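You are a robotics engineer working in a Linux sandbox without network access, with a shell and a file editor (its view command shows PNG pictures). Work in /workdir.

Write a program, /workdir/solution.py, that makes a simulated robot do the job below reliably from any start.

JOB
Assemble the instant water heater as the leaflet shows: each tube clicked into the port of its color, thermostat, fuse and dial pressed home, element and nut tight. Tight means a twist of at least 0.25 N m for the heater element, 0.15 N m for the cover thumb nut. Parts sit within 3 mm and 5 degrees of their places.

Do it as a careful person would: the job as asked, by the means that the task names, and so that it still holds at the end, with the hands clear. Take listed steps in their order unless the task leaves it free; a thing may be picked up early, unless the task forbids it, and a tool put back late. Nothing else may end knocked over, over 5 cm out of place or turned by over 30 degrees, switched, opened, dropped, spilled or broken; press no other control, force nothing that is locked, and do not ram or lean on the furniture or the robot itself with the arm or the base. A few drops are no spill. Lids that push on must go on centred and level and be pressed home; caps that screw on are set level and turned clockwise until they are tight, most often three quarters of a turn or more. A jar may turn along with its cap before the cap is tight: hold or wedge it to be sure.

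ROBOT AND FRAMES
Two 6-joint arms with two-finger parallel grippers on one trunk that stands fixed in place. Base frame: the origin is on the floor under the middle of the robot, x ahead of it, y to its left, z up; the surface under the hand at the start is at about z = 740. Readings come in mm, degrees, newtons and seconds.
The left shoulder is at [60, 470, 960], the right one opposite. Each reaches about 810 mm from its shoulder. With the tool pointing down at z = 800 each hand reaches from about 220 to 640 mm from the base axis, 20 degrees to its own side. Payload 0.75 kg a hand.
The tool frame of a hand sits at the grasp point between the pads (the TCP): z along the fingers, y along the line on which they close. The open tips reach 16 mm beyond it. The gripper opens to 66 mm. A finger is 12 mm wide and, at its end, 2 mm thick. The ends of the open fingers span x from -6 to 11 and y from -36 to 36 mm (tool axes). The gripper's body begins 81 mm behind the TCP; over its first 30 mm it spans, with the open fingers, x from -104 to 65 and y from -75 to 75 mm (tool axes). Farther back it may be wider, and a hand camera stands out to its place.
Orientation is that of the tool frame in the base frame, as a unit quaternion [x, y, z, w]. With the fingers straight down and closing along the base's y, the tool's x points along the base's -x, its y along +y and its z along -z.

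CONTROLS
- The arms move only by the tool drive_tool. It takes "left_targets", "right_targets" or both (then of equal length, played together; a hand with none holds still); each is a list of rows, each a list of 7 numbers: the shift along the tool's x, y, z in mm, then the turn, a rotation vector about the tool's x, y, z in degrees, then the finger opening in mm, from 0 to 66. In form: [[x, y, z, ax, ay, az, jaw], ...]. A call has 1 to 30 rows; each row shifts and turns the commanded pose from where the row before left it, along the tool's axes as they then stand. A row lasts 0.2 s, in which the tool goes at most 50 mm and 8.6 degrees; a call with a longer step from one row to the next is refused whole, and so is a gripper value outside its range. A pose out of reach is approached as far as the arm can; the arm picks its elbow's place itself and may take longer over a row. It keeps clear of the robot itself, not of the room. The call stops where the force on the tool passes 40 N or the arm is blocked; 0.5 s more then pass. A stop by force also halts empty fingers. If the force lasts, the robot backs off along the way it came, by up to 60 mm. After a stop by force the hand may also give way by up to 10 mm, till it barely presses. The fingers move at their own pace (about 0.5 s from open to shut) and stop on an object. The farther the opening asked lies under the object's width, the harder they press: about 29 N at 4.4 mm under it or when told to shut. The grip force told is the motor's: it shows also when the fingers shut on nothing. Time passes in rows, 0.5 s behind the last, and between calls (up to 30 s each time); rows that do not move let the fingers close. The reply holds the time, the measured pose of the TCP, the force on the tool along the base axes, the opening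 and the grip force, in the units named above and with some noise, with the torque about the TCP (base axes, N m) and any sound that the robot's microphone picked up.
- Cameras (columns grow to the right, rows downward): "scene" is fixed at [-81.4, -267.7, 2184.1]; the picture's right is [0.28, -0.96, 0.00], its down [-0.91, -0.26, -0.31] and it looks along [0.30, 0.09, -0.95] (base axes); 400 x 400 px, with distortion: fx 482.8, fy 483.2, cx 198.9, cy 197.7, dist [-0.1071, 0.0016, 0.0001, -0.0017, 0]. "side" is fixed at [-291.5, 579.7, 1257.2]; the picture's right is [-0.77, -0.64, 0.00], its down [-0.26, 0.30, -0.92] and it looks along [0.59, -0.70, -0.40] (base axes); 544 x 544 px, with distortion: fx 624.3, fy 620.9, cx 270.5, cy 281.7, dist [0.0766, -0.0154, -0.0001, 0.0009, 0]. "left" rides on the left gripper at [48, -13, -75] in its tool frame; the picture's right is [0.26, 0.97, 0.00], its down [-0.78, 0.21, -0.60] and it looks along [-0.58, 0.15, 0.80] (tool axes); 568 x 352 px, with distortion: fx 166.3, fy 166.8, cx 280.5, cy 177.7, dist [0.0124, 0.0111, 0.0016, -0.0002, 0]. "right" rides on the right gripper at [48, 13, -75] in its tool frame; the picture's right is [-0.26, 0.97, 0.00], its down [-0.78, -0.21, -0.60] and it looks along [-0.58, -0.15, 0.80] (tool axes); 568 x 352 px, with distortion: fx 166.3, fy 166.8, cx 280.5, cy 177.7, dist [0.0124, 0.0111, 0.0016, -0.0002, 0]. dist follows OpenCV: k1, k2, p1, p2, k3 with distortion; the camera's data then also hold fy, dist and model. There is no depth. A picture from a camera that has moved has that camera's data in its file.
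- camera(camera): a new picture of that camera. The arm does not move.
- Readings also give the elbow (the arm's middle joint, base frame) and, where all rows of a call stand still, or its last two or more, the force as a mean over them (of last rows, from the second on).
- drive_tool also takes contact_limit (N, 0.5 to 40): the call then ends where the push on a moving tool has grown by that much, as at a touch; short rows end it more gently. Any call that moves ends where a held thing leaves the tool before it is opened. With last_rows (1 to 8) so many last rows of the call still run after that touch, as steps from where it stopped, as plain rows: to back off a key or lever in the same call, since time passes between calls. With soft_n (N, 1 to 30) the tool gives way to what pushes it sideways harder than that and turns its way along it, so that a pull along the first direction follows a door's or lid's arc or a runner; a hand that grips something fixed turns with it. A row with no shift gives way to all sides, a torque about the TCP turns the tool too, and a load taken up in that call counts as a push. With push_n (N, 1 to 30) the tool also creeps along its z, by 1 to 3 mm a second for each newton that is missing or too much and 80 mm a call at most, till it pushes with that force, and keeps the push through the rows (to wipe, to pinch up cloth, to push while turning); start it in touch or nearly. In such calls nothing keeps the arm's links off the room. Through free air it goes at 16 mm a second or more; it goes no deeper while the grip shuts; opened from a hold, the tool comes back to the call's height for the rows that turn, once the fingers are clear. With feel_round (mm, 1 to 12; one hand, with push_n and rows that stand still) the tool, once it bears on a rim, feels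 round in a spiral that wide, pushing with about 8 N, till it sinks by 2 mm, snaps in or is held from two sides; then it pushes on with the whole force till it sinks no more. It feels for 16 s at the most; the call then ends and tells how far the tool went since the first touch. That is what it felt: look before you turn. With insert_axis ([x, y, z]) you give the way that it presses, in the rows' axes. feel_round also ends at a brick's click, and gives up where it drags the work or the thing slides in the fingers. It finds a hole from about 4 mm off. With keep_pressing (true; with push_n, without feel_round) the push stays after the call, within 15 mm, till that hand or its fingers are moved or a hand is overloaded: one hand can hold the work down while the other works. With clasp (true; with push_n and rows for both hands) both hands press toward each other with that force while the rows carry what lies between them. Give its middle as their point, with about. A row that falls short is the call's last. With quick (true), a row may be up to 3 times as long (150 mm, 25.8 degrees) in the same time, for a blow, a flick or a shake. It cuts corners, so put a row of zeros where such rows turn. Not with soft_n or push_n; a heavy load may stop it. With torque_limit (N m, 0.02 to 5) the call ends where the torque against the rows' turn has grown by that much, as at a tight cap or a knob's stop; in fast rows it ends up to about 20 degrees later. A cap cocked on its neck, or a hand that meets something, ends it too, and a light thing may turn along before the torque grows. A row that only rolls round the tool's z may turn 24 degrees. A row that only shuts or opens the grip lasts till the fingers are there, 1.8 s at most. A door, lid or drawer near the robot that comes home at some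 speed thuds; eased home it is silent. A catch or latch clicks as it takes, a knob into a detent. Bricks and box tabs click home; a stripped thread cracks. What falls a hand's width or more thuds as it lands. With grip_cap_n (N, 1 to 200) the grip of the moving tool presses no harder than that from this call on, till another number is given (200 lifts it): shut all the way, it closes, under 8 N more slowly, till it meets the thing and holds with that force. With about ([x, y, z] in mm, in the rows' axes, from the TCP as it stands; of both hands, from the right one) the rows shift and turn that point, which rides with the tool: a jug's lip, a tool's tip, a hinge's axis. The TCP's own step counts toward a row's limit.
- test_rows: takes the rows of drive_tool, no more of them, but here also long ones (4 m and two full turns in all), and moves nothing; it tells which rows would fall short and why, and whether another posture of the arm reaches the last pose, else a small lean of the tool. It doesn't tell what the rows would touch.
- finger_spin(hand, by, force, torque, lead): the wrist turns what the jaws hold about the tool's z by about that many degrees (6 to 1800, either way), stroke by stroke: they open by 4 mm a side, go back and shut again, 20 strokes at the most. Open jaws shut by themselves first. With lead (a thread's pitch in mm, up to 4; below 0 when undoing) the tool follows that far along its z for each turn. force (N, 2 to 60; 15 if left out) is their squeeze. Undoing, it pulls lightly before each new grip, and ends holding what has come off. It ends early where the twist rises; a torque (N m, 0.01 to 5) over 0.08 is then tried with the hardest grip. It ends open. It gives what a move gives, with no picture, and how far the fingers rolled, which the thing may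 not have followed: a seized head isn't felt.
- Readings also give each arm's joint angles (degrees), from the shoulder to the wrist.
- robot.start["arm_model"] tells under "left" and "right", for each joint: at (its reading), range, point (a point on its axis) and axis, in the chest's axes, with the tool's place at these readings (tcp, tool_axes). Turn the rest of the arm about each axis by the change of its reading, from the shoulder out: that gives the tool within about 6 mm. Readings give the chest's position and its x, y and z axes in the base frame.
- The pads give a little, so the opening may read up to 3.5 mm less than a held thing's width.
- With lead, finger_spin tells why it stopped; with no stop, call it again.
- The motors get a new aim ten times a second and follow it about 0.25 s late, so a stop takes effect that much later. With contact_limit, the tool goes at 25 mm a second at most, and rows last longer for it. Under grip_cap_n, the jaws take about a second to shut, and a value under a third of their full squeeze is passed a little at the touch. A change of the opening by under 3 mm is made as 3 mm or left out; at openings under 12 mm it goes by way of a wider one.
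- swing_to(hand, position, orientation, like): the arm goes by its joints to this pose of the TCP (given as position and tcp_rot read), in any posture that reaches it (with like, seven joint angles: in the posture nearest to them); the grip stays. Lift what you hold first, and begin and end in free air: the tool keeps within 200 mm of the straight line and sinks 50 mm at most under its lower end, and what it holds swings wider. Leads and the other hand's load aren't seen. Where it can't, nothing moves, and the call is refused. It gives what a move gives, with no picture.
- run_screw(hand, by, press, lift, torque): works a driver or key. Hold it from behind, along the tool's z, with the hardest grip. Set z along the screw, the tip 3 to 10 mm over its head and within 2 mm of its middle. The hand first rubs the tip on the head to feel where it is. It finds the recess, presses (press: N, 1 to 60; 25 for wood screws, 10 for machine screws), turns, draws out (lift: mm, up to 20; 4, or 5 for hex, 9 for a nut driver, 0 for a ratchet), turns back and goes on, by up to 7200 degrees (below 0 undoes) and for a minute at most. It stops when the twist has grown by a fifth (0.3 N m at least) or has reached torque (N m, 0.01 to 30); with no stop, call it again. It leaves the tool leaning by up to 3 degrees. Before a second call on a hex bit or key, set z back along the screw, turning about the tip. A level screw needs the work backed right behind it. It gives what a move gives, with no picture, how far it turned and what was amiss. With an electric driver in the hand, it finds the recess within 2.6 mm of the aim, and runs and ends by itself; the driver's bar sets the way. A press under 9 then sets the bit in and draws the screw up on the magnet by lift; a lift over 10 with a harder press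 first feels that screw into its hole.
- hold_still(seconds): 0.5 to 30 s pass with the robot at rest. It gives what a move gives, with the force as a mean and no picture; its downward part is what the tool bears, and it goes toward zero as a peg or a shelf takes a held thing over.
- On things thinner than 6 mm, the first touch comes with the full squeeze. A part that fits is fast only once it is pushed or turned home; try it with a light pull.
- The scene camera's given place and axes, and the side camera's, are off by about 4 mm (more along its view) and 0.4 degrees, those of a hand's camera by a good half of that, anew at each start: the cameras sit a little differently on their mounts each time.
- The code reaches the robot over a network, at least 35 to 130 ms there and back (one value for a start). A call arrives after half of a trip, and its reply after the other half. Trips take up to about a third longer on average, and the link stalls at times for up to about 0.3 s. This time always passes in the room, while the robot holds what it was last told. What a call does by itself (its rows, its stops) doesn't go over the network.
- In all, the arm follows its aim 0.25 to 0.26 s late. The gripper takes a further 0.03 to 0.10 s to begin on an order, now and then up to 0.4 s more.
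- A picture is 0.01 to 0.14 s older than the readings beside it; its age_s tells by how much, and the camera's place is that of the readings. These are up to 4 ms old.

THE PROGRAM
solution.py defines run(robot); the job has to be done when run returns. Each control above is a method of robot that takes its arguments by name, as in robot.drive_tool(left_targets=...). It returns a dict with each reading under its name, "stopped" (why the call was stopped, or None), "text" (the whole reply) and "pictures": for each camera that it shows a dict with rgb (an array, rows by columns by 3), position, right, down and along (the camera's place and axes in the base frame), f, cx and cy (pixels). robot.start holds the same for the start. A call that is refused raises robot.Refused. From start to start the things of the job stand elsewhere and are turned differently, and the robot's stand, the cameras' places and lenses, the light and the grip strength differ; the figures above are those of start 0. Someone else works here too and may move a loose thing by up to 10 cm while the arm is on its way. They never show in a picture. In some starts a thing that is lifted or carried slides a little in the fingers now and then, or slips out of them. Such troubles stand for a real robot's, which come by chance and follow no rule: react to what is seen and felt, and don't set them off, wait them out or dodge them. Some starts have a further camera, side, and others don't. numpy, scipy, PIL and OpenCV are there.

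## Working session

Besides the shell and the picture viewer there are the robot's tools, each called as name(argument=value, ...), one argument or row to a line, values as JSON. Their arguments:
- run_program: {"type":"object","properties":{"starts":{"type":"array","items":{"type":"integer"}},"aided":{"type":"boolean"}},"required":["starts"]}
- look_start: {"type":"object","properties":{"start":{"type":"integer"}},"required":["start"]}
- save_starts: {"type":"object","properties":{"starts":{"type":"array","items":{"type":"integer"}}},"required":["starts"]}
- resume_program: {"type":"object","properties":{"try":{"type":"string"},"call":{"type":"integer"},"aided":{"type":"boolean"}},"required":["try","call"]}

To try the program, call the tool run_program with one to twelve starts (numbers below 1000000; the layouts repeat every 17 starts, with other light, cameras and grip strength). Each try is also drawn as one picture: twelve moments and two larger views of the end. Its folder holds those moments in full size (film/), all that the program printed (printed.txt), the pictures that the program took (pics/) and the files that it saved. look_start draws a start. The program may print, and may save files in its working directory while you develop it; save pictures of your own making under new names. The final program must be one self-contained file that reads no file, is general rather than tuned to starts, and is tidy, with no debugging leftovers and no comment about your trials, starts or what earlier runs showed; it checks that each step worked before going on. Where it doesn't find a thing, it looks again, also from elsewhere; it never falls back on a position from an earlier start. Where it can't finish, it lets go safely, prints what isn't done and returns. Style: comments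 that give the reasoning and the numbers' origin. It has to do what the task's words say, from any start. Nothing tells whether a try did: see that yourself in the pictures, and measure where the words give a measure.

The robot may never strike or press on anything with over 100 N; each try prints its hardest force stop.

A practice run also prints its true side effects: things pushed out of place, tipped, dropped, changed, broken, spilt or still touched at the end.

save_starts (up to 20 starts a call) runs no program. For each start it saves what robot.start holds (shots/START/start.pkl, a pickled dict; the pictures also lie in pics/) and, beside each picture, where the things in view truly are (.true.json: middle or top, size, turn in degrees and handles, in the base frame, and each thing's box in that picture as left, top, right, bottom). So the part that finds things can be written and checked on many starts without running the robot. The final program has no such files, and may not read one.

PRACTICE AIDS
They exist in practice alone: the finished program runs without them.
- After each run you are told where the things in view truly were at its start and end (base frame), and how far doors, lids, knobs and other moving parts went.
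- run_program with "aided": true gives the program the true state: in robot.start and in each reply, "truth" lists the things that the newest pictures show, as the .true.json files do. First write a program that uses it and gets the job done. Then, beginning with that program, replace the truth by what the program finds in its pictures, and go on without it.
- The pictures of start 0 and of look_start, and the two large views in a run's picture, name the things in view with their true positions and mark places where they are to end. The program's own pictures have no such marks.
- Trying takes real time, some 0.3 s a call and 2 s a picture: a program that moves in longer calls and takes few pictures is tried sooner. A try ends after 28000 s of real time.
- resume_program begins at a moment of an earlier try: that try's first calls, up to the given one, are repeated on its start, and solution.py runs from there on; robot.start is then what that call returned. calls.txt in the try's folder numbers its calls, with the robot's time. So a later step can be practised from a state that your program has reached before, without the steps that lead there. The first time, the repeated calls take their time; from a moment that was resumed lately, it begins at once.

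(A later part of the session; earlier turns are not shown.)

```bash
cd /workdir; ls; wc -l src/*; cat src/a_geom.py src/b_parts.py
```

```text
__pycache__
dev
old
pics
runs
shots
solution.py
src
start0
v
  201 src/a_geom.py
  120 src/b_parts.py
  178 src/c_see.py
  320 src/d_arm.py
  299 src/f_hands.py
  210 src/g_find.py
  266 src/h_steps.py
  184 src/i_job.py
 1778 total
import collections
import dataclasses
import functools
import itertools
import re

import cv2
import numpy as np
from scipy.optimize import least_squares
from scipy.spatial import ConvexHull
from scipy.spatial.transform import Rotation


class Trouble(Exception):
    """A step did not work; the text says what was seen or felt."""


class Stopped(Trouble):
    """The robot ended a move early."""


class GivenUp(Exception):
    """A step failed every time it was tried."""


# ---------------------------------------------------------------- poses
# Poses are 4 x 4 matrices in mm; angles are in degrees throughout.

def pose(axes=np.eye(3), origin=(0, 0, 0)):
    matrix = np.eye(4)
    matrix[:3, :3], matrix[:3, 3] = axes, origin
    return matrix


def inverse(matrix):
    return pose(matrix[:3, :3].T, -matrix[:3, :3].T @ matrix[:3, 3])


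def carry(matrix, points):
    return np.asarray(points, float) @ matrix[:3, :3].T + matrix[:3, 3]


def about_y(angle):
    c, s = np.cos(np.radians(angle)), np.sin(np.radians(angle))
    return np.array([[c, 0, s], [0, 1, 0], [-s, 0, c]])


def about_z(angle):
    c, s = np.cos(np.radians(angle)), np.sin(np.radians(angle))
    return np.array([[c, -s, 0], [s, c, 0], [0, 0, 1]])


def upright(origin, yaw=0):
    return pose(about_z(yaw), origin)


def shifted(matrix, x=0, y=0, z=0):
    return pose(matrix[:3, :3], matrix[:3, 3] + [x, y, z])


def from_twist(twist):
    """The pose of a shift and a rotation vector."""
    return pose(cv2.Rodrigues(np.radians(np.array(twist[3:], float)))[0], twist[:3])


def to_twist(matrix):
    return np.r_[matrix[:3, 3], Rotation.from_matrix(matrix[:3, :3]).as_rotvec(degrees=True)]


def heading(vector):
    return np.degrees(np.arctan2(vector[1], vector[0]))


def wrapped(angle, period=360):
    return (angle + period / 2) % period - period / 2


def tool_axes(yaw, lean=0):
    """Fingers down with the camera on the side opposite to `yaw`; `lean` swings the
    fingertips toward `yaw`. The closing line stays level, so a held part stays upright."""
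    return about_z(yaw) @ about_y(180 - lean)


# ---------------------------------------------------------------- shapes

def ring(radius, z, x=0, y=0, count=None, start=0):
    """Points round a level circle, about 2 mm apart unless a count is given."""
    count = count or int(np.clip(np.pi * radius, 16, 48))
    angles = np.radians(start + np.arange(count) * 360 / count)
    return np.c_[x + radius * np.cos(angles), y + radius * np.sin(angles), np.full(count, z)]


def arc(points, x, y):
    """Points of a level circle round x and y, with their directions."""
    tangents = np.cross([0, 0, 1], points - [x, y, 0])
    return np.c_[points, tangents / np.linalg.norm(tangents[0])]


def rectangle(length, width, z, x=0, y=0):
    return np.array([[x + a * length / 2, y + b * width / 2, z] for a, b in ((1, 1), (-1, 1), (-1, -1), (1, -1))])


def segment(start, end, spacing=2.0):
    """Points and directions along a straight edge, clear of its corners."""
    start, way = np.array(start, float), np.subtract(end, start)
    length = np.linalg.norm(way)
    count = int(np.clip(length / spacing, 2, 40))
    shares = (np.arange(count) + 1) / (count + 1)
    return np.c_[start + shares[:, None] * way, np.tile(way / length, (count, 1))]


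def solid(points):
    """The convex hull of points as planes (normal, offset); inside is negative."""
    return np.unique(ConvexHull(points).equations.round(6), axis=0)


def box(length, width, foot, top, x=0, y=0):
    return solid(np.r_[rectangle(length, width, foot, x, y), rectangle(length, width, top, x, y)])


def clearance(points, solids):
    """Each point's distance from the nearest solid (never too large)."""
    return np.min([(points @ planes[:, :3].T + planes[:, 3]).max(1) for planes in solids], 0)


def placed(solids, matrix):
    return [planes @ inverse(matrix) for planes in solids]


def screened(points, eye, solids, margin):
    """Which points have one of the solids, grown by `margin`, between them and the eye."""
    hidden = np.zeros(len(points), bool)
    for planes in solids:
        height = points @ planes[:, :3].T + planes[:, 3] - margin
        slope = (eye - points) @ planes[:, :3].T
        crossing = -height / np.where(np.abs(slope) < 1e-9, 1e-9, slope)
        enters = np.where(slope < 0, crossing, 0).max(1)
        leaves = np.where(slope >= 0, crossing, 1).min(1)
        hidden |= np.maximum(enters, 0) < np.minimum(leaves, 1)
    return hidden


class Shape:
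    """A thing's edges (to measure it), solids (what it hides) and colours (to find it)."""

    def __init__(self):
        self.edges = np.zeros((0, 6))
        self.drums, self.solids, self.patches = [], [], []
        self.corners = np.zeros((0, 3))

    def circle(self, radius, z, x=0, y=0):
        self.edges = np.r_[self.edges, arc(ring(radius, z, x, y), x, y)]
        return self

    def polygon(self, corners):
        sides = [segment(a, b) for a, b in zip(corners, np.roll(corners, -1, 0))]
        self.edges = np.vstack([self.edges] + sides)
        return self

    def drum(self, radius, foot, top, x=0, y=0, rims=(True, True)):
        """An upright cylinder; `rims` tells whether its foot and its top show as edges."""
        for z in itertools.compress((foot, top), rims):
            self.circle(radius, z, x, y)
        self.drums.append((radius, foot, top, x, y))
        return self.hull(np.r_[ring(radius, foot, x, y, 20), ring(radius, top, x, y, 20)])

    def prism(self, corners, foot, with_foot=True):
        below = corners * [1, 1, 0] + [0, 0, foot]
        self.polygon(corners)
        if with_foot:
            self.polygon(below)
            self.edges = np.vstack([self.edges] + [segment(a, b) for a, b in zip(corners, below)])
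        return self.hull(np.r_[corners, below])

    def hull(self, corners):
        self.solids.append(solid(corners))
        self.corners = np.r_[self.corners, corners]
        return self

    def patch(self, colour, points, around=None):
        """Points that have this colour, and points around them that have not."""
        self.patches.append((colour, np.array(points, float), True))
        if around is not None:
            self.patches.append((colour, around, False))
        return self

    def outline(self, eye):
        """The edge points, with their directions, that the thing shows to this eye."""
        edges = [self.edges]
        for radius, foot, top, x, y in self.drums:
            towards = eye[:2] - [x, y]
            if np.hypot(*towards) > 2 * radius and top - foot > 4:
                spread, slender = np.degrees(np.arccos(radius / np.hypot(*towards))), top - foot > 15 * radius
                for side in (-spread, spread):
                    low = ring(radius, foot, x, y, 1, heading(towards) + side)[0]
                    edges.append(segment(low, low + [0, 0, top - foot], 8.5 if slender else 2))
                if slender:
                    # Long sides tell little of where a stem ends, so the near third of its foot counts more than they do.
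                    edges.append(arc(ring(radius, foot, x, y, 63, heading(towards) - 60)[:22], x, y))
        edges = np.vstack(edges)
        return edges[~screened(edges[:, :3], eye, self.solids, -0.15)]


# ---------------------------------------------------------------- the things
# Sizes are measured in close-up pictures. A part's frame is the middle of its foot, the
# case's frame the middle of its top plate, with the ports along +y.
PORTS = {"blue": (-55, 48), "white": (0, 48), "red": (55, 48)}
HOLE, STUD, BRACKET, FUSE_RING = (-47, -20), (6, -20), (52, -5), (52, -43)
TABLE, TRAY, PLATE = 740, 744, 880
STAND_TOP, STAND_FRONT = 833, 195

CASE = Shape().polygon(rectangle(172, 132, 0)).circle(13.7, 0, *HOLE)
CASE.drum(4, 0, 47, *STUD, rims=(False, False)).circle(3.1, 57.5, *STUD)
for _port in PORTS.values():
    CASE.drum(12, 0, 11.8, *_port).circle(6.4, 11.8, *_port)
CASE_BULK = [box(174, 134, TABLE - PLATE, 0), box(8, 8, 0, 58, *STUD), box(134, 24, 0, 12, 0, 48)]


@dataclasses.dataclass(eq=False)
class Kind:
    """A sort of part."""

    shape: Shape
    widths: dict            # its width between the pads for each way they may lie on it
    grip: float             # the fingertips' height over its foot
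    aside: float = 0        # how far from its axis it is gripped
    ledge: float = 0        # the height of what the fingertips land on beside it; None if on nothing
    perch: float = 0        # how high its holder keeps it
    sunk: float = 0         # how much of it the holder hides
    draw: float = 6         # how far it is lifted straight out of its holder
    period: int = 0         # the turn after which it looks the same; 0 if it is round
    large: bool = False     # a picture shows its distance and tilt better than the arm's readings tell them
    keyed: bool = False     # its turn in the seat matters
    face: tuple = None      # the height and the opening at which the fingertips can press on its top
    clicks: bool = False    # it is heard going home
    twist: float = 0        # the torque (N m) at which its thread is tight

    @property
    def top(self):
        return self.shape.corners[:, 2].max()

    def holder(self, place):
        return placed([box(40, 40, -9, self.sunk)], place) if self.sunk else []


def all_round(width):
    return dict.fromkeys(range(0, 360, 15), width)


HOUSING = Kind(CASE, {}, grip=0, period=360)
# The gasket would squash across its middle, so it is taken by its wall.
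GASKET = Kind(Shape().drum(21, 0, 8).circle(14.4, 8), all_round(8), grip=3, aside=17.7, large=True)
ELEMENT = Kind(Shape().prism(ring(21.8, 83, count=8), 70).circle(11.9, 86),
               all_round(44), grip=71, ledge=None, perch=3, draw=80, period=45, large=True, twist=0.25)
THERMOSTAT = Kind(Shape().prism(rectangle(29, 21.5, 20), 0).drum(4.2, 20, 35.7).drum(3, 35.7, 44.5, rims=(False, True)),
                  {0: 22, 90: 30, 180: 22, 270: 30}, grip=7, period=180, keyed=True, face=(20, 15), clicks=True)
FUSE = Kind(Shape().drum(7.3, 0, 15.8, rims=(False, True)).circle(7.7, 1.7), all_round(15), grip=7, face=(16, 0), clicks=True)
COLLET = Kind(Shape().drum(10.05, 6, 14).circle(5.65, 14).circle(4.3, 12.5), all_round(20), grip=8, draw=12, face=(14, 12))
COVER = Kind(Shape().prism(rectangle(162, 86, 35, -6), 0).drum(15, 35, 49).circle(4.8, 49)
             .circle(5.3, 35, 46, 15).polygon(rectangle(52.5, 36, 35, -52.3)),
             all_round(30), grip=38, ledge=35, period=360, large=True, keyed=True)
NUT = Kind(Shape().drum(12.35, 3, 10.9).circle(3.45, 11.8), all_round(25), grip=4, twist=0.15)
DIAL = Kind(Shape().drum(14.9, 0, 13.6).circle(10.9, 14.9).circle(8, 14.9),
            all_round(30), grip=4, face=(14, 12), clicks=True)
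TUBE = Kind(Shape().drum(7, 70, 99, rims=(True, False)).circle(6.4, 100).circle(3.85, 100).drum(4.05, 0, 70, rims=(True, False)),
            all_round(14), grip=76, ledge=None, sunk=32, draw=40, large=True, face=(100, 0), clicks=True)

# The first two patches of each thing are round, so they can be looked for before its turn is known.
CASE.patch("red", ring(9.2, 11.8, *PORTS["red"], 6), ring(22, 6, *PORTS["red"], 8))
CASE.patch("blue", ring(9.2, 11.8, *PORTS["blue"], 6), ring(22, 6, *PORTS["blue"], 8))
GASKET.shape.patch("orange", ring(17.7, 8, count=8), np.r_[ring(29, 4, count=8), ring(6, 4, count=4)])
ELEMENT.shape.patch("ivory", ring(7, 86, count=6), ring(18, 83, count=8)).patch("brass", ring(17, 83, count=8))
THERMOSTAT.shape.patch("brown", ring(8.5, 20, count=8), ring(27, 12, count=8))
FUSE.shape.patch("green", ring(3.5, 15.8, count=6), ring(16, 9, count=8))
COLLET.shape.patch("grey", ring(8, 14, count=8)).patch("black", ring(1.5, 13, count=4))
COVER.shape.patch("black", ring(1.5, 49, count=4)).patch("silver", ring(10, 49, count=8))
COVER.shape.patch("yellow", rectangle(40, 26, 35, -52.3), rectangle(64, 50, 35, -52.3))
COVER.shape.patch("silver", np.r_[rectangle(40, 66, 35, 42), rectangle(70, 66, 35, -42)])
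NUT.shape.patch("charcoal", ring(8.5, 11, count=8), ring(20, 6, count=8))
DIAL.shape.patch("ivory", ring(4, 14.9, count=6)).patch("pink", ring(9.5, 14.9, count=8), ring(22, 8, count=8))
# A tube has its own colour and stands in a black sleeve.
TUBE.shape.patch(None, np.r_[ring(5.2, 100, count=6), ring(3, 86, count=4), ring(1, 60, count=2)])
TUBE.shape.patch("black", ring(2, 14, count=4), ring(20, 0, count=8))


class Part:
    """One part. Its seat lies at `spot` on the case, its foot `home` above the plate when it is
    in. It first meets the seat `entry` higher than that and slides in freely down to `rest`.
    It goes `onto` another part that lies loose till then. `place` is where it was last seen."""

    def __init__(self, name, kind, spot, home, entry, rest, onto=None, colour=None):
        self.name, self.kind, self.onto, self.colour = name, kind, onto, colour
        self.seat, self.entry, self.rest = upright((*spot, home)), entry, rest
        self.place = self.last_seen = None
        # It stands in its seat; it can no longer be taken out; it has clicked or is tight.
        self.fitted = self.caught = self.fast = False
        self.regrips = 0

    @property
    def found_again(self):
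        """Whether it was missed at close range, and a new search led back to the same place."""
        return self.last_seen is not None and np.hypot(*(self.place[:3, 3] - self.last_seen)[:2]) < 12

    def lose(self):
        if self.place is not None and not self.fitted:
            self.place, self.last_seen = None, self.place[:3, 3]


def all_parts():
    """The parts in the leaflet's order."""
    gasket, cover = Part("gasket", GASKET, HOLE, 0, 3, 0), Part("cover", COVER, STUD, 0, 24, 0)
    collets = {colour: Part(f"collet for the {colour} port", COLLET, spot, 5.8, 6, 1.8) for colour, spot in PORTS.items()}
    return [gasket,
            Part("element", ELEMENT, HOLE, -62, 70, 5, gasket),
            Part("thermostat", THERMOSTAT, BRACKET, 0, 3.5, 0.5),
            Part("fuse", FUSE, FUSE_RING, 0, 3, 0.5),
            *collets.values(),
            cover,
            Part("thumb nut", NUT, STUD, 49, 8.5, 5, cover),
            Part("dial", DIAL, BRACKET, 36, 9, 7.5),
            *[Part(f"{colour} tube", TUBE, spot, 0, 19.8, 2.5, collets[colour], colour) for colour, spot in PORTS.items()]]
```

```bash
cd /workdir; cat src/c_see.py src/d_arm.py
```

```text
# ---------------------------------------------------------------- seeing

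# Colours in the pictures, as shares of the table's red, green and blue; then factors on the
# tolerance in hue and in brightness, for those that shade and reflections change the most.
COLOURS = {"orange": ((1.12, 0.58, 0.31), 1, 1.3), "brown": ((0.67, 0.52, 0.42), 1, 1), "green": ((0.44, 0.74, 0.49), 1.2, 1.2),
           "ivory": ((1.33, 1.25, 1.15), 1, 1), "brass": ((0.85, 0.66, 0.31), 1.4, 1.4), "yellow": ((1.3, 1.1, 0.42), 1.3, 2),
           "grey": ((0.8, 0.8, 0.8), 1, 1), "silver": ((0.92, 0.92, 0.94), 1, 1.7), "charcoal": ((0.39, 0.38, 0.38), 1.1, 1.1),
           "black": ((0.18, 0.17, 0.15), 1.5, 2), "pink": ((1.03, 0.67, 0.57), 1, 1), "red": ((0.84, 0.27, 0.18), 2, 2),
           "blue": ((0.33, 0.46, 0.75), 1.5, 1.5), "white": ((1.05, 1.02, 0.99), 1.1, 1.1)}


def tints(rgb):
    """Two colour contrasts and brightness, each in units of how much it varies over a part."""
    red, green, blue = np.moveaxis(np.log(np.add(rgb, 0.15)), -1, 0)
    return np.stack([(red - green) / 0.14, (blue - green) / 0.18, (red + green + blue) / 3 / 0.25], -1)


class Picture:
    """A picture with its lens, its camera's pose and the solids that stand in the view."""

    def __init__(self, data):
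        self.rgb = data["rgb"].astype(np.float32)
        self.focal = np.array([data["f"], data.get("fy", data["f"])])
        self.centre = np.array([data["cx"], data["cy"]])
        self.dist = np.array(data.get("dist", np.zeros(5)), float)
        axes = np.array([data["right"], data["down"], data["along"]]).T
        self.camera = pose(Rotation.from_matrix(axes).as_matrix(), data["position"])
        self.joints = self.tool = None
        self.screens = []

    def pixels(self, points):
        """Where points (base frame) show, by OpenCV's lens model."""
        local = carry(inverse(self.camera), points)
        depth = np.maximum(local[..., 2], 1)
        x, y = np.clip(local[..., 0] / depth, -3, 3), np.clip(local[..., 1] / depth, -3, 3)
        k1, k2, p1, p2, k3 = self.dist
        r2 = x * x + y * y
        gain = 1 + r2 * (k1 + r2 * (k2 + r2 * k3))
        bent = [x * gain + 2 * p1 * x * y + p2 * (r2 + 2 * x * x), y * gain + p1 * (r2 + 2 * y * y) + 2 * p2 * x * y]
        return np.stack(bent, -1) * self.focal + self.centre

    def shows(self, points, screens=()):
        pixels = self.pixels(points)
        inside = ((pixels > 4) & (pixels < np.array(self.rgb.shape[1::-1]) - 5)).all(1)
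        inside[inside] = ~screened(points[inside], self.camera[:3, 3], [*self.screens, *screens], 1.2)
        return inside

    def tinted(self):
        """The picture's tints with exposure and cast taken out: its pale greys are mostly the table."""
        rgb = cv2.GaussianBlur(self.rgb, (0, 0), 0.6)
        high, low = rgb.max(2), rgb.min(2)
        return tints(rgb / np.median(rgb[(high - low < 0.2 * high) & (high > np.percentile(high, 60))], 0))

    def likeness(self, colour, points):
        """From 0 to 1, how nearly the picture has this colour at the points."""
        pixels = np.clip(self.pixels(points).round().astype(int), 0, np.array(self.rgb.shape[1::-1]) - 1)
        rgb, hue, brightness = COLOURS[colour]
        off = (self.tinted[pixels[..., 1], pixels[..., 0]] - tints(rgb)) / (hue, hue, brightness)
        return np.exp(-np.sum(off ** 2, -1) / 2)

    def edges_near(self, pixels, normals, span):
        """For each pixel, the offset along its normal to the best colour step within `span`,
        and that step's strength. Near steps are preferred to strong ones farther off."""
        offsets = np.arange(-span - 1, span + 1.01, 0.5)
        along = normals[:, ::-1] * [-1, 1]
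        grid = pixels[:, None] + offsets[:, None] * normals[:, None]
        profile = 0
        for aside in (-0.7, 0, 0.7):
            spots = (grid + aside * along[:, None]).astype(np.float32)
            profile += cv2.remap(self.rgb, spots, None, cv2.INTER_CUBIC, borderMode=cv2.BORDER_REPLICATE) / 3
        steps = np.linalg.norm(profile[:, 2:] - profile[:, :-2], axis=2)
        before, middle, after = steps[:, :-2], steps[:, 1:-1], steps[:, 2:]
        peaks = middle * (middle >= before) * (middle > after)
        best = (np.sqrt(peaks) * np.exp(-(offsets[2:-2] / span) ** 2)).argmax(1)
        at = np.arange(len(best)), best
        fine = (before[at] - after[at]) / (before[at] - 2 * middle[at] + after[at] - 1e-6) / 4
        return offsets[2:-2][best] + np.clip(fine, -0.5, 0.5), peaks[at]


class Match:
    """A measured pose: `count` edge points were in view, the share `support` lay on edges."""

    def __init__(self, place, support, count, spread):
        self.place, self.support, self.count, self.spread = place, support, count, spread


FAINTEST_EDGE = 8      # grey levels a pixel; the cameras' grain reaches about half of that


def measure(shape, guess, sigma, pictures, spans=(4, 3, 2, 1.5), screens=(), start=np.zeros(6), pivot=np.eye(4)):
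    """Move the shape till its edges lie on those in the pictures.

    `sigma` is how far it may be from `guess` (mm and degrees, in the frame `pivot` on it). Each
    pass looks `span` pixels to both sides of the drawn edges and takes robust Gauss-Newton steps.
    """
    twist, before, after = np.array(start, float), guess @ pivot, inverse(pivot)
    prior = np.diag(1 / np.maximum(sigma, 1e-3) ** 2)
    for span in spans:
        place, found, count = before @ from_twist(twist) @ after, [], 0
        for picture in pictures:
            edges = shape.outline(carry(inverse(place), picture.camera[:3, 3]))
            edges = edges[picture.shows(carry(place, edges[:, :3]), screens)]
            if len(edges):
                pixels = picture.pixels(carry(place, edges[:, :3]))
                along = picture.pixels(carry(place, edges[:, :3] + 0.1 * edges[:, 3:])) - pixels
                normals = along[:, ::-1] * [-1, 1] / (np.linalg.norm(along, axis=1)[:, None] + 1e-9)
                offset, strength = picture.edges_near(pixels, normals, span)
                keep = strength > FAINTEST_EDGE
                found.append((picture, edges[keep, :3], (pixels + offset[:, None] * normals)[keep], normals[keep]))
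                count += len(edges)
        if count < 12:
            return Match(guess, 0, count, np.array(sigma, float))

        def misses(trial):
            moved = before @ from_twist(trial) @ after
            return np.concatenate([((picture.pixels(carry(moved, points)) - seen) * normals).sum(1)
                                   for picture, points, seen, normals in found])

        miss = misses(twist)
        slopes = np.array([misses(twist + step) - miss for step in 0.01 * np.eye(6)]).T / 0.01
        for _ in range(4):
            # Neighbouring points err alike, so each counts as good to 0.7 px only.
            weight = 1 / (1 + (4 * miss / span) ** 2) / 0.7 ** 2
            information = slopes.T @ (weight[:, None] * slopes) + prior
            step = np.linalg.solve(information, slopes.T @ (weight * miss) + prior @ twist)
            twist, miss = twist - step, miss - slopes @ step
    spread = np.sqrt(np.diag(np.linalg.inv(information)))
    return Match(before @ from_twist(twist) @ after, np.sum(np.abs(miss) < 0.7) / count, count, spread)


def measure_widely(shape, guess, sigma, pictures, starts, within=np.inf, pivot=np.eye(4), **options):
    """The best supported of several measurements that begin at different twists. Print and
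    glare lend chance support to wrong poses, so one `within` mm off the guess counts 40 % less."""
    def merit(match):
        off = np.linalg.norm(((match.place - guess) @ pivot)[:3, 3])
        return match.support * np.sqrt(match.count) * np.exp(-(off / within) ** 2 / 2)

    return max((measure(shape, guess, sigma, pictures, start=start, pivot=pivot, **options) for start in starts), key=merit)


def grid(reach, step):
    """Starting twists on a level grid, the middle first."""
    marks = sorted(np.arange(-reach, reach + 0.1, step), key=abs)
    return [(x, y, 0, 0, 0, 0) for x in marks for y in marks]


def colour_matches(shape, own_colour, picture, ground, turns):
    """The few poses at which the shape's colours show best, with its first patch over one of the
    points `ground` and with one of the turns."""
    pivot = shape.patches[0][1].mean(0) * [1, 1, 0]
    spots, yaws, scores = ground, np.zeros(len(ground)), np.ones(len(ground))
    for index, (colour, points, present) in enumerate(shape.patches):
        if index == 2:
            yaws = np.tile(turns, len(spots))
            spots, scores = spots.repeat(len(turns), 0), scores.repeat(len(turns))
        turned = (points - pivot) @ Rotation.from_rotvec(np.outer(yaws, [0, 0, -1]), degrees=True).as_matrix()
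        likeness = picture.likeness(colour or own_colour, spots[:, None] + turned).mean(1)
        scores = scores * (likeness if present else 1 - likeness)
        keep = np.argsort(-scores)[:min(np.sum(scores > 0.1 ** (index + 1)), 400 if index else len(scores))]
        if not len(keep):
            return []
        spots, yaws, scores = spots[keep], yaws[keep], scores[keep]
    places = []
    while scores.any() and len(places) < 8:
        best = scores.argmax()
        places.append(upright(spots[best], yaws[best]) @ upright(-pivot))
        scores[np.linalg.norm(spots - spots[best], axis=1) < 15] = 0
    return places


def colour_score(shape, own_colour, picture, place):
    """From 0 to 1, how well the picture has the shape's colours at this pose."""
    shares = [abs(picture.likeness(colour or own_colour, carry(place, points)).mean() - (not present))
              for colour, points, present in shape.patches]
    return np.prod(shares) ** (1 / len(shares))


# ---------------------------------------------------------------- the arms

# The fingers as a hand's camera shows them (tool axes; y from the pad outward): the tip's
# two corners and the edges that run back from them, then the hulls of tip and root.
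TIP_Z, TIP_FRONT, TIP_BACK = 16.0, 8.9, -1.3
FINGER_EDGES = [((TIP_FRONT, 0, TIP_Z), (TIP_BACK, 0, 15.8)),
                ((TIP_BACK, 0, 15.8), (-11.6, 2.8, -14.7)),
                ((TIP_FRONT, 0.6, TIP_Z), (12.3, 7.4, 0.3))]
FINGER_HULLS = [[(TIP_FRONT, 0, TIP_Z), (TIP_FRONT, 0.7, TIP_Z), (TIP_BACK, 0, TIP_Z), (TIP_BACK, 0.7, TIP_Z),
                 (19, 5, -39), (21, 25, -40), (-27, 7, -59), (-27, 32, -59)],
                [(19, 5, -39), (27, 7, -47), (32, 7, -55), (19, 29, -39), (27, 29, -47), (32, 29, -55),
                 (-27, 7, -59), (-27, 36, -59), (20, 7, -72), (20, 36, -72)]]
OPEN = 66

PINCH = np.array([3.0, 0, TIP_Z])      # where a part's axis crosses the fingertips: well within their width

# Newton metres a degree of each joint's spring, from the force readings while pressing.
STIFFNESS = np.array([1.15, 4.2, 4.0, 0.8, 0.7, 0.39])
SHOULDER, ELBOW, WRIST, ROLL = np.eye(6)[[1, 2, 4, 5]]
UPRIGHT = -8.0                         # the shoulder's angle with the elbow just ahead of it


def finger_points(points, opening, side):
    return (np.array(points, float) + [0, opening / 2, 0]) * [1, side, 1]


@functools.cache
def hand_points(opening):
    """Points on the fingers (7 mm apart at most), the camera and the gripper's body (10 mm)."""
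    tip, root = np.array(FINGER_HULLS[0]), np.array(FINGER_HULLS[1])
    back = [(1 - up) * ((1 - across) * tip[1] + across * tip[3]) + up * ((1 - across) * tip[5] + across * tip[7])
            for up in np.linspace(0, 1, 13) for across in np.linspace(0, 1, 2 + int(6 * up))]
    fingers = [finger_points(np.vstack([tip, root, back]), opening, side) for side in (1, -1)]
    body = [(x, y, -81) for x in np.linspace(-104, 65, 18) for y in np.linspace(-75, 75, 16)]
    rim = [(x, y, -111) for x, y, _ in body if x in (-104, 65) or abs(y) == 75]
    camera = [(x, y, -66) for x in (36, 46, 56, 65) for y in np.linspace(-30, 30, 7)]
    return np.vstack([*fingers, body, rim, camera])


class Ears:
    """Counts the clicks of parts going home, less the pops of parts coming loose again."""

    def __init__(self):
        self.clicks = 0

    def listen(self, reply):
        sounds = re.findall(r"\b(?:snap|pop)\b", reply["text"])
        self.clicks += sounds.count("snap") - sounds.count("pop")


class Arm:
    """One arm. Goals are true poses of the tool: `offsets` and `base` turn readings into them.

    The joints run from the shoulder out: waist, shoulder, elbow, forearm roll, wrist, tool roll.
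    """

    def __init__(self, robot, side, ears):
        self.robot, self.side, self.ears = robot, side, ears
        model = robot.start["arm_model"][side]
        points = np.array(model["point"])
        self.shoulder = points[1] + robot.start["chest position"]
        upper = points[3] - points[1]
        self.lengths = [np.linalg.norm(v) for v in (upper, points[5] - points[3], model["tcp"] - points[5])]
        # The upper arm is cranked: it leans this much when the shoulder reads zero.
        outward = (points[5] - points[1])[:2] / np.linalg.norm((points[5] - points[1])[:2])
        self.crank = np.degrees(np.arctan2(upper[:2] @ outward, upper[2])) - model["at"][1]
        self.limits = np.delete(model["range"], 2, 0)
        self.offsets, self.base = np.zeros(6), np.zeros(3)
        self.jaw, self.parked, self.fingers_seen = OPEN, False, False
        self.note(robot.start)
        self.aim = self.joints.copy()
        tool = pose(np.transpose(model["tool_axes"]), np.add(model["tcp"], robot.start["chest position"]))
        self.mount = self.read_mount = from_twist(to_twist(inverse(tool) @ Picture(robot.start["pictures"][side]).camera))

    # ---- kinematics

    def forward(self, joints):
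        waist = about_z(joints[0])
        forearm = waist @ about_y(joints[1] + joints[2])
        axes = forearm @ about_z(joints[3]) @ about_y(joints[4]) @ about_z(joints[5])
        links = np.array([(waist @ about_y(joints[1] + self.crank))[:, 2], forearm[:, 2], axes[:, 2]])
        return pose(axes, self.shoulder + self.lengths @ links)

    def backward(self, tool):
        """The joints (elbow up, wrist bent down) for a pose; the arm straightens toward one too far."""
        upper, fore, hand = self.lengths
        wrist = tool[:3, 3] - hand * tool[:3, 2] - self.shoulder
        reach = min(np.linalg.norm(wrist), upper + fore)
        bend = np.arccos(np.clip((reach ** 2 - upper ** 2 - fore ** 2) / (2 * upper * fore), -1, 1))
        rise = np.arctan2(np.hypot(*wrist[:2]), wrist[2]) - np.arctan2(fore * np.sin(bend), upper + fore * np.cos(bend))
        rest = (about_z(heading(wrist)) @ about_y(np.degrees(rise + bend))).T @ tool[:3, :3]
        return np.array([heading(wrist), np.degrees(rise) - self.crank, np.degrees(bend) + self.crank,
                         heading(rest[:, 2]), np.degrees(np.arccos(np.clip(rest[2, 2], -1, 1))),
                         heading(rest[2] * [-1, 1, 0])])

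    def true_pose(self, joints):
        return shifted(self.forward(joints + self.offsets), *self.base)

    def joints_for(self, tool):
        return self.backward(shifted(tool, *-self.base)) - self.offsets

    def reaches(self, tool, bend=16):
        """Whether the pose leaves the joints room, and the elbow ahead of the shoulder and `bend` short of straight."""
        joints = self.joints_for(tool)
        room = np.minimum(joints - self.limits[:, 0], self.limits[:, 1] - joints)
        return room.min() > 5 and joints[1] > UPRIGHT and joints[2] - self.crank > bend and joints[4] > 10

    def jacobian(self, joints, point=(0, 0, 0)):
        """How a point of the tool moves (mm) for a degree of each joint."""
        here = carry(self.true_pose(joints), point)
        return np.array([carry(self.true_pose(joints + step), point) - here for step in 0.01 * np.eye(6)]).T / 0.01

    @property
    def tool(self):
        return self.true_pose(self.joints)

    # ---- moving

    def note(self, reply):
        self.reply = reply
        axes = Rotation.from_quat(reply[self.side + "_tcp_rot"]).as_matrix()
        self.joints = self.backward(pose(axes, reply[self.side + "_position"]))
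        self.opening = reply[self.side + "_grip_width"]
        self.ears.listen(reply)

    def call(self, control, **arguments):
        try:
            self.note(control(**arguments))
        except self.robot.Refused as refusal:
            raise Stopped(f"a move was refused ({refusal})") from refusal

    def slack(self, joints):
        """How far an aim leads its joint at rest, and half the band in which friction holds the
        joint still. Both are from moves to and fro; they grow with the weight a joint bears."""
        upper, fore = np.sin(np.radians([joints[1] + self.crank, joints[1] + joints[2]]))
        hand = self.forward(joints * [0, 1, 1, 1, 1, 1])[0, 2]
        shoulder, elbow = 0.8 * upper + 0.66 * fore + 0.2 * hand, 0.78 * fore + 0.35 * hand
        return np.array([0, -shoulder, -elbow, 0, 0.1, 0]), np.array([0.33, 0.6 * max(shoulder, 0.5), 0.42, 0.16, 0.16, 0.25])

    def send(self, aims):
        """Play one row to each of these joint aims."""
        poses = [self.forward(joints) for joints in [self.aim, *aims]]
        rows = [[*to_twist(inverse(a) @ b).tolist(), float(self.jaw)] for a, b in zip(poses, poses[1:])]
        for first in range(0, len(rows), 30):
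            self.call(self.robot.drive_tool, **{self.side + "_targets": rows[first:first + 30]})
            if self.reply["stopped"] or "out of reach" in self.reply["text"]:
                self.aim = self.joints.copy()
                raise Stopped(self.reply["stopped"] or "a pose was out of reach")
        self.aim = np.array(aims[-1])

    def take_over(self):
        """Rows count from the commanded pose, so set that to one that is known."""
        tool = shifted(self.forward(self.joints), z=5)
        self.call(self.robot.swing_to, hand=self.side, position=tool[:3, 3].tolist(),
                  orientation=Rotation.from_matrix(tool[:3, :3]).as_quat().tolist(), like=self.reply[self.side + "_joint angles"])
        self.aim = self.backward(tool)

    def follow(self, path, pace):
        """Run along closely spaced joint angles at up to `pace` mm a row, easing in and out.

        On the way each aim leads its joint by the friction band, so that all joints start
        together; at the end it goes back to the band's middle.
        """
        path = np.array(path)
        steps = np.array([to_twist(inverse(self.forward(a)) @ self.forward(b)) for a, b in zip(path, path[1:])])
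        # A row may turn 8.6 degrees; the eased profile peaks at 1.5 times its mean.
        rows = np.r_[0, np.cumsum(np.maximum(np.linalg.norm(steps[:, :3], axis=1) / pace,
                                             np.linalg.norm(steps[:, 3:], axis=1) / 6.5) + 1e-6)]
        shares = np.linspace(0, 1, int(1.5 * rows[-1]) + 4)
        shares = shares ** 2 * (3 - 2 * shares)
        timed = np.array([np.interp(rows[-1] * shares, rows, column) for column in path.T]).T
        going = np.clip(np.diff(timed, axis=0) / np.diff(shares)[:, None] / 0.4, -1, 1)
        aims = [joints + lead + way * band for joints, way in zip(timed[1:], going) for lead, band in [self.slack(joints)]]
        self.send(aims + [aims[-1], path[-1] + self.slack(path[-1])[0]])

    def line(self, start, goal):
        """Joint angles that take the TCP straight from the joints `start` to the pose `goal`."""
        begin = self.true_pose(start)
        turn = Rotation.from_matrix(begin[:3, :3].T @ goal[:3, :3]).as_rotvec()
        return [self.joints_for(pose(begin[:3, :3] @ cv2.Rodrigues(share * turn)[0], begin[:3, 3] + share * (goal - begin)[:3, 3]))
                for share in np.linspace(0, 1, 12)]

    def slide(self, z, pace=8):
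        """Straight up or down."""
        self.follow(self.line(self.joints, shifted(self.tool, z=z)), pace)

    def raised(self, joints, height):
        """The joints with the shoulder alone turned so that the tool stands that much higher."""
        return joints + SHOULDER * height / self.jacobian(joints)[2, 1]

    def over(self, joints, points, level):
        """The joints raised, if need be, till the tool's points clear `level`.

        The shoulder does it until the upper arm is upright and then the elbow, for an elbow
        that goes behind the shoulder can meet what hangs on the wall.
        """
        for _ in range(5):
            missing = max(0, level - carry(self.true_pose(joints), points)[:, 2].min())
            way = SHOULDER if joints[1] > UPRIGHT else ELBOW - WRIST
            joints = joints + way * min(missing, 100) / (self.jacobian(joints)[2] @ way)
            joints[1] = max(joints[1], UPRIGHT)
        return joints

    def travel(self, goal, points, level):
        """Up till the tool's points clear `level`, across, and down to the joints `goal`."""
        start, end = self.over(self.joints, points, level), self.over(goal, points, level)
        across = [self.over(joints, points, level) for joints in np.linspace(start, end, 16)]
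        for leg in (np.linspace(self.joints, start, 4), across, np.linspace(end, goal, 4)):
            if np.abs(leg[0] - leg[-1]).max() > 0.3:
                self.follow(leg, 35)

    def nudge(self, step):
        """Turn the wrist's light joints by `step`, in swings that die away and so shake their friction out."""
        swing = np.array([0, 0, 0, 0.3, -0.3, 0.4])
        self.send([self.aim + np.r_[0, 0, 0, step] + swing * size for size in (1.5, -1.5, 1, -1, 0)])

    def dip(self, depth):
        """Go down (or up) by the shoulder alone, while friction keeps the other joints where they are.

        From rest this takes up only most of the friction and so falls short; going on, it is exact.
        """
        lead, band = self.slack(self.joints)
        taken = np.sign(depth) * (self.aim - self.joints - lead)[1]
        start = self.aim + SHOULDER * np.sign(depth) * max(0, 0.6 * band[1] - taken)
        way = self.raised(self.joints, -depth) - self.joints
        shares = np.linspace(0, 1, int(abs(depth) / 3) + 3)[1:]
        self.send([start + way * share * (2 - share) for share in shares])

    def circle(self, point, radius, turns=2):
        """Let the wrist's aim lead a point of the tool round a level circle while it bears on something.

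        The shaking lets the elbow give way to the load, about 4 N, so its aim makes up for that.
        """
        middle = self.aim + ELBOW * self.torques(self.joints, 4, point) / STIFFNESS
        shares = np.linspace(0, 1, 7 * turns + 3)[1:]
        spots = radius * np.minimum(1, 6 * np.minimum(shares, 1 - shares)) * np.exp(2j * np.pi * (turns + 0.3) * shares)
        self.send([middle + self.bent(point, [spot.real, spot.imag]) for spot in spots] + [self.aim])

    def torques(self, joints, force, point):
        """The joints' torques that press a point of the tool straight down with `force`."""
        return -force * np.degrees(self.jacobian(joints, point)[2]) / 1000

    def bent(self, point, shift):
        """The step of the wrist's two joints that moves a point of the tool by a level shift."""
        return np.r_[0, 0, 0, np.linalg.solve(self.jacobian(self.joints, point)[:2, 3:5], shift), 0]

    def pushing(self, joints, force, point):
        """The aim with which the springs press a point of the tool straight down with `force`."""
        lead, band = self.slack(joints)
        wound = self.torques(joints, force, point) / STIFFNESS
        return joints + lead + wound + np.clip(wound, -band, band)

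    def ease(self, aim, rows=6):
        self.send(np.linspace(self.aim, aim, rows + 1)[1:])

    def roll(self, angle):
        """Turn the tool about the line through PINCH. Only the wrist takes part."""
        angles = np.linspace(0, angle, int(abs(angle) / 6.5) + 3)[1:]
        strays = [carry(self.true_pose(self.joints + ROLL * turn), PINCH) - carry(self.tool, PINCH) for turn in angles]
        self.send([self.aim + ROLL * turn + self.bent(PINCH, -stray[:2]) for turn, stray in zip(angles, strays)])

    def relax(self):
        """Take all load off the springs."""
        self.ease(self.joints + self.slack(self.joints)[0], 4)

    def grip(self, opening):
        self.jaw = min(opening, OPEN)
        self.send([self.aim] * 2)

    # ---- looking

    def look(self):
        picture = Picture(self.robot.camera(camera=self.side)["pictures"][self.side])
        # The camera's pose is given with more digits than the tool's.
        self.joints = picture.joints = self.backward(picture.camera @ inverse(self.read_mount))
        picture.opening = self.opening
        return self.corrected(picture)

    def corrected(self, picture):
        picture.tool = self.true_pose(picture.joints)
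        picture.camera = picture.tool @ self.mount
        hulls = [solid(finger_points(hull, picture.opening, side)) for hull in FINGER_HULLS for side in (1, -1)]
        picture.screens = placed(hulls, picture.tool)
        return picture

    def find_fingers(self, picture):
        """Set the camera's place on the hand by where the open fingertips show."""
        tips = Shape()
        tips.edges = np.vstack([segment(*finger_points(edge, picture.opening, side), spacing=1)
                                for edge in FINGER_EDGES for side in (1, -1)])
        picture.screens = []
        starts = [(x, y, 0, 0, 0, 0) for x in (-4, 0, 4) for y in (-3, 0, 3)]
        match = measure_widely(tips, picture.tool, (4, 4, 4, 0, 0, 0), [picture], starts, spans=(6, 4, 3, 2, 1.5))
        if match.support > 0.7:
            self.mount, self.fingers_seen = inverse(match.place) @ picture.camera, True
        self.corrected(picture)

    def calibrate(self, sightings, landmark, known):
        """Fit joint offsets and the camera's seat so that all (picture, pose seen) of one
        upright thing agree. Returns that thing's pose, which stays as it is if `known`."""
        seen = [(picture.joints, inverse(picture.camera) @ place) for picture, place in sightings]
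        mount = self.mount

        def adopt(values):
            self.offsets, self.base, self.mount = values[:6], values[6:9], mount @ from_twist(values[9:15])
            return landmark @ upright(values[15:18], values[18])

        # What is likely beforehand: the wrist is off by degrees, the strong joints by less;
        # the fingertips fix the camera's place to 0.3 mm and the task gives its turn.
        likely = np.r_[0.7, 0.7, 0.7, 3, 3, 4, 3, 3, 1, [0.3] * 3, [0.3] * 3, [0.01] * 4 if known else [30, 30, 0.01, 30]]

        def errors(values):
            thing = adopt(values)
            twists = [to_twist(inverse(thing) @ self.true_pose(joints) @ self.mount @ place) for joints, place in seen]
            return np.r_[np.ravel(np.array(twists) / ([0.6] * 3 + [0.2] * 3)), values / likely]

        result = least_squares(errors, np.r_[self.offsets, self.base, np.zeros(10)], loss="soft_l1", f_scale=2)
        return adopt(result.x)
```

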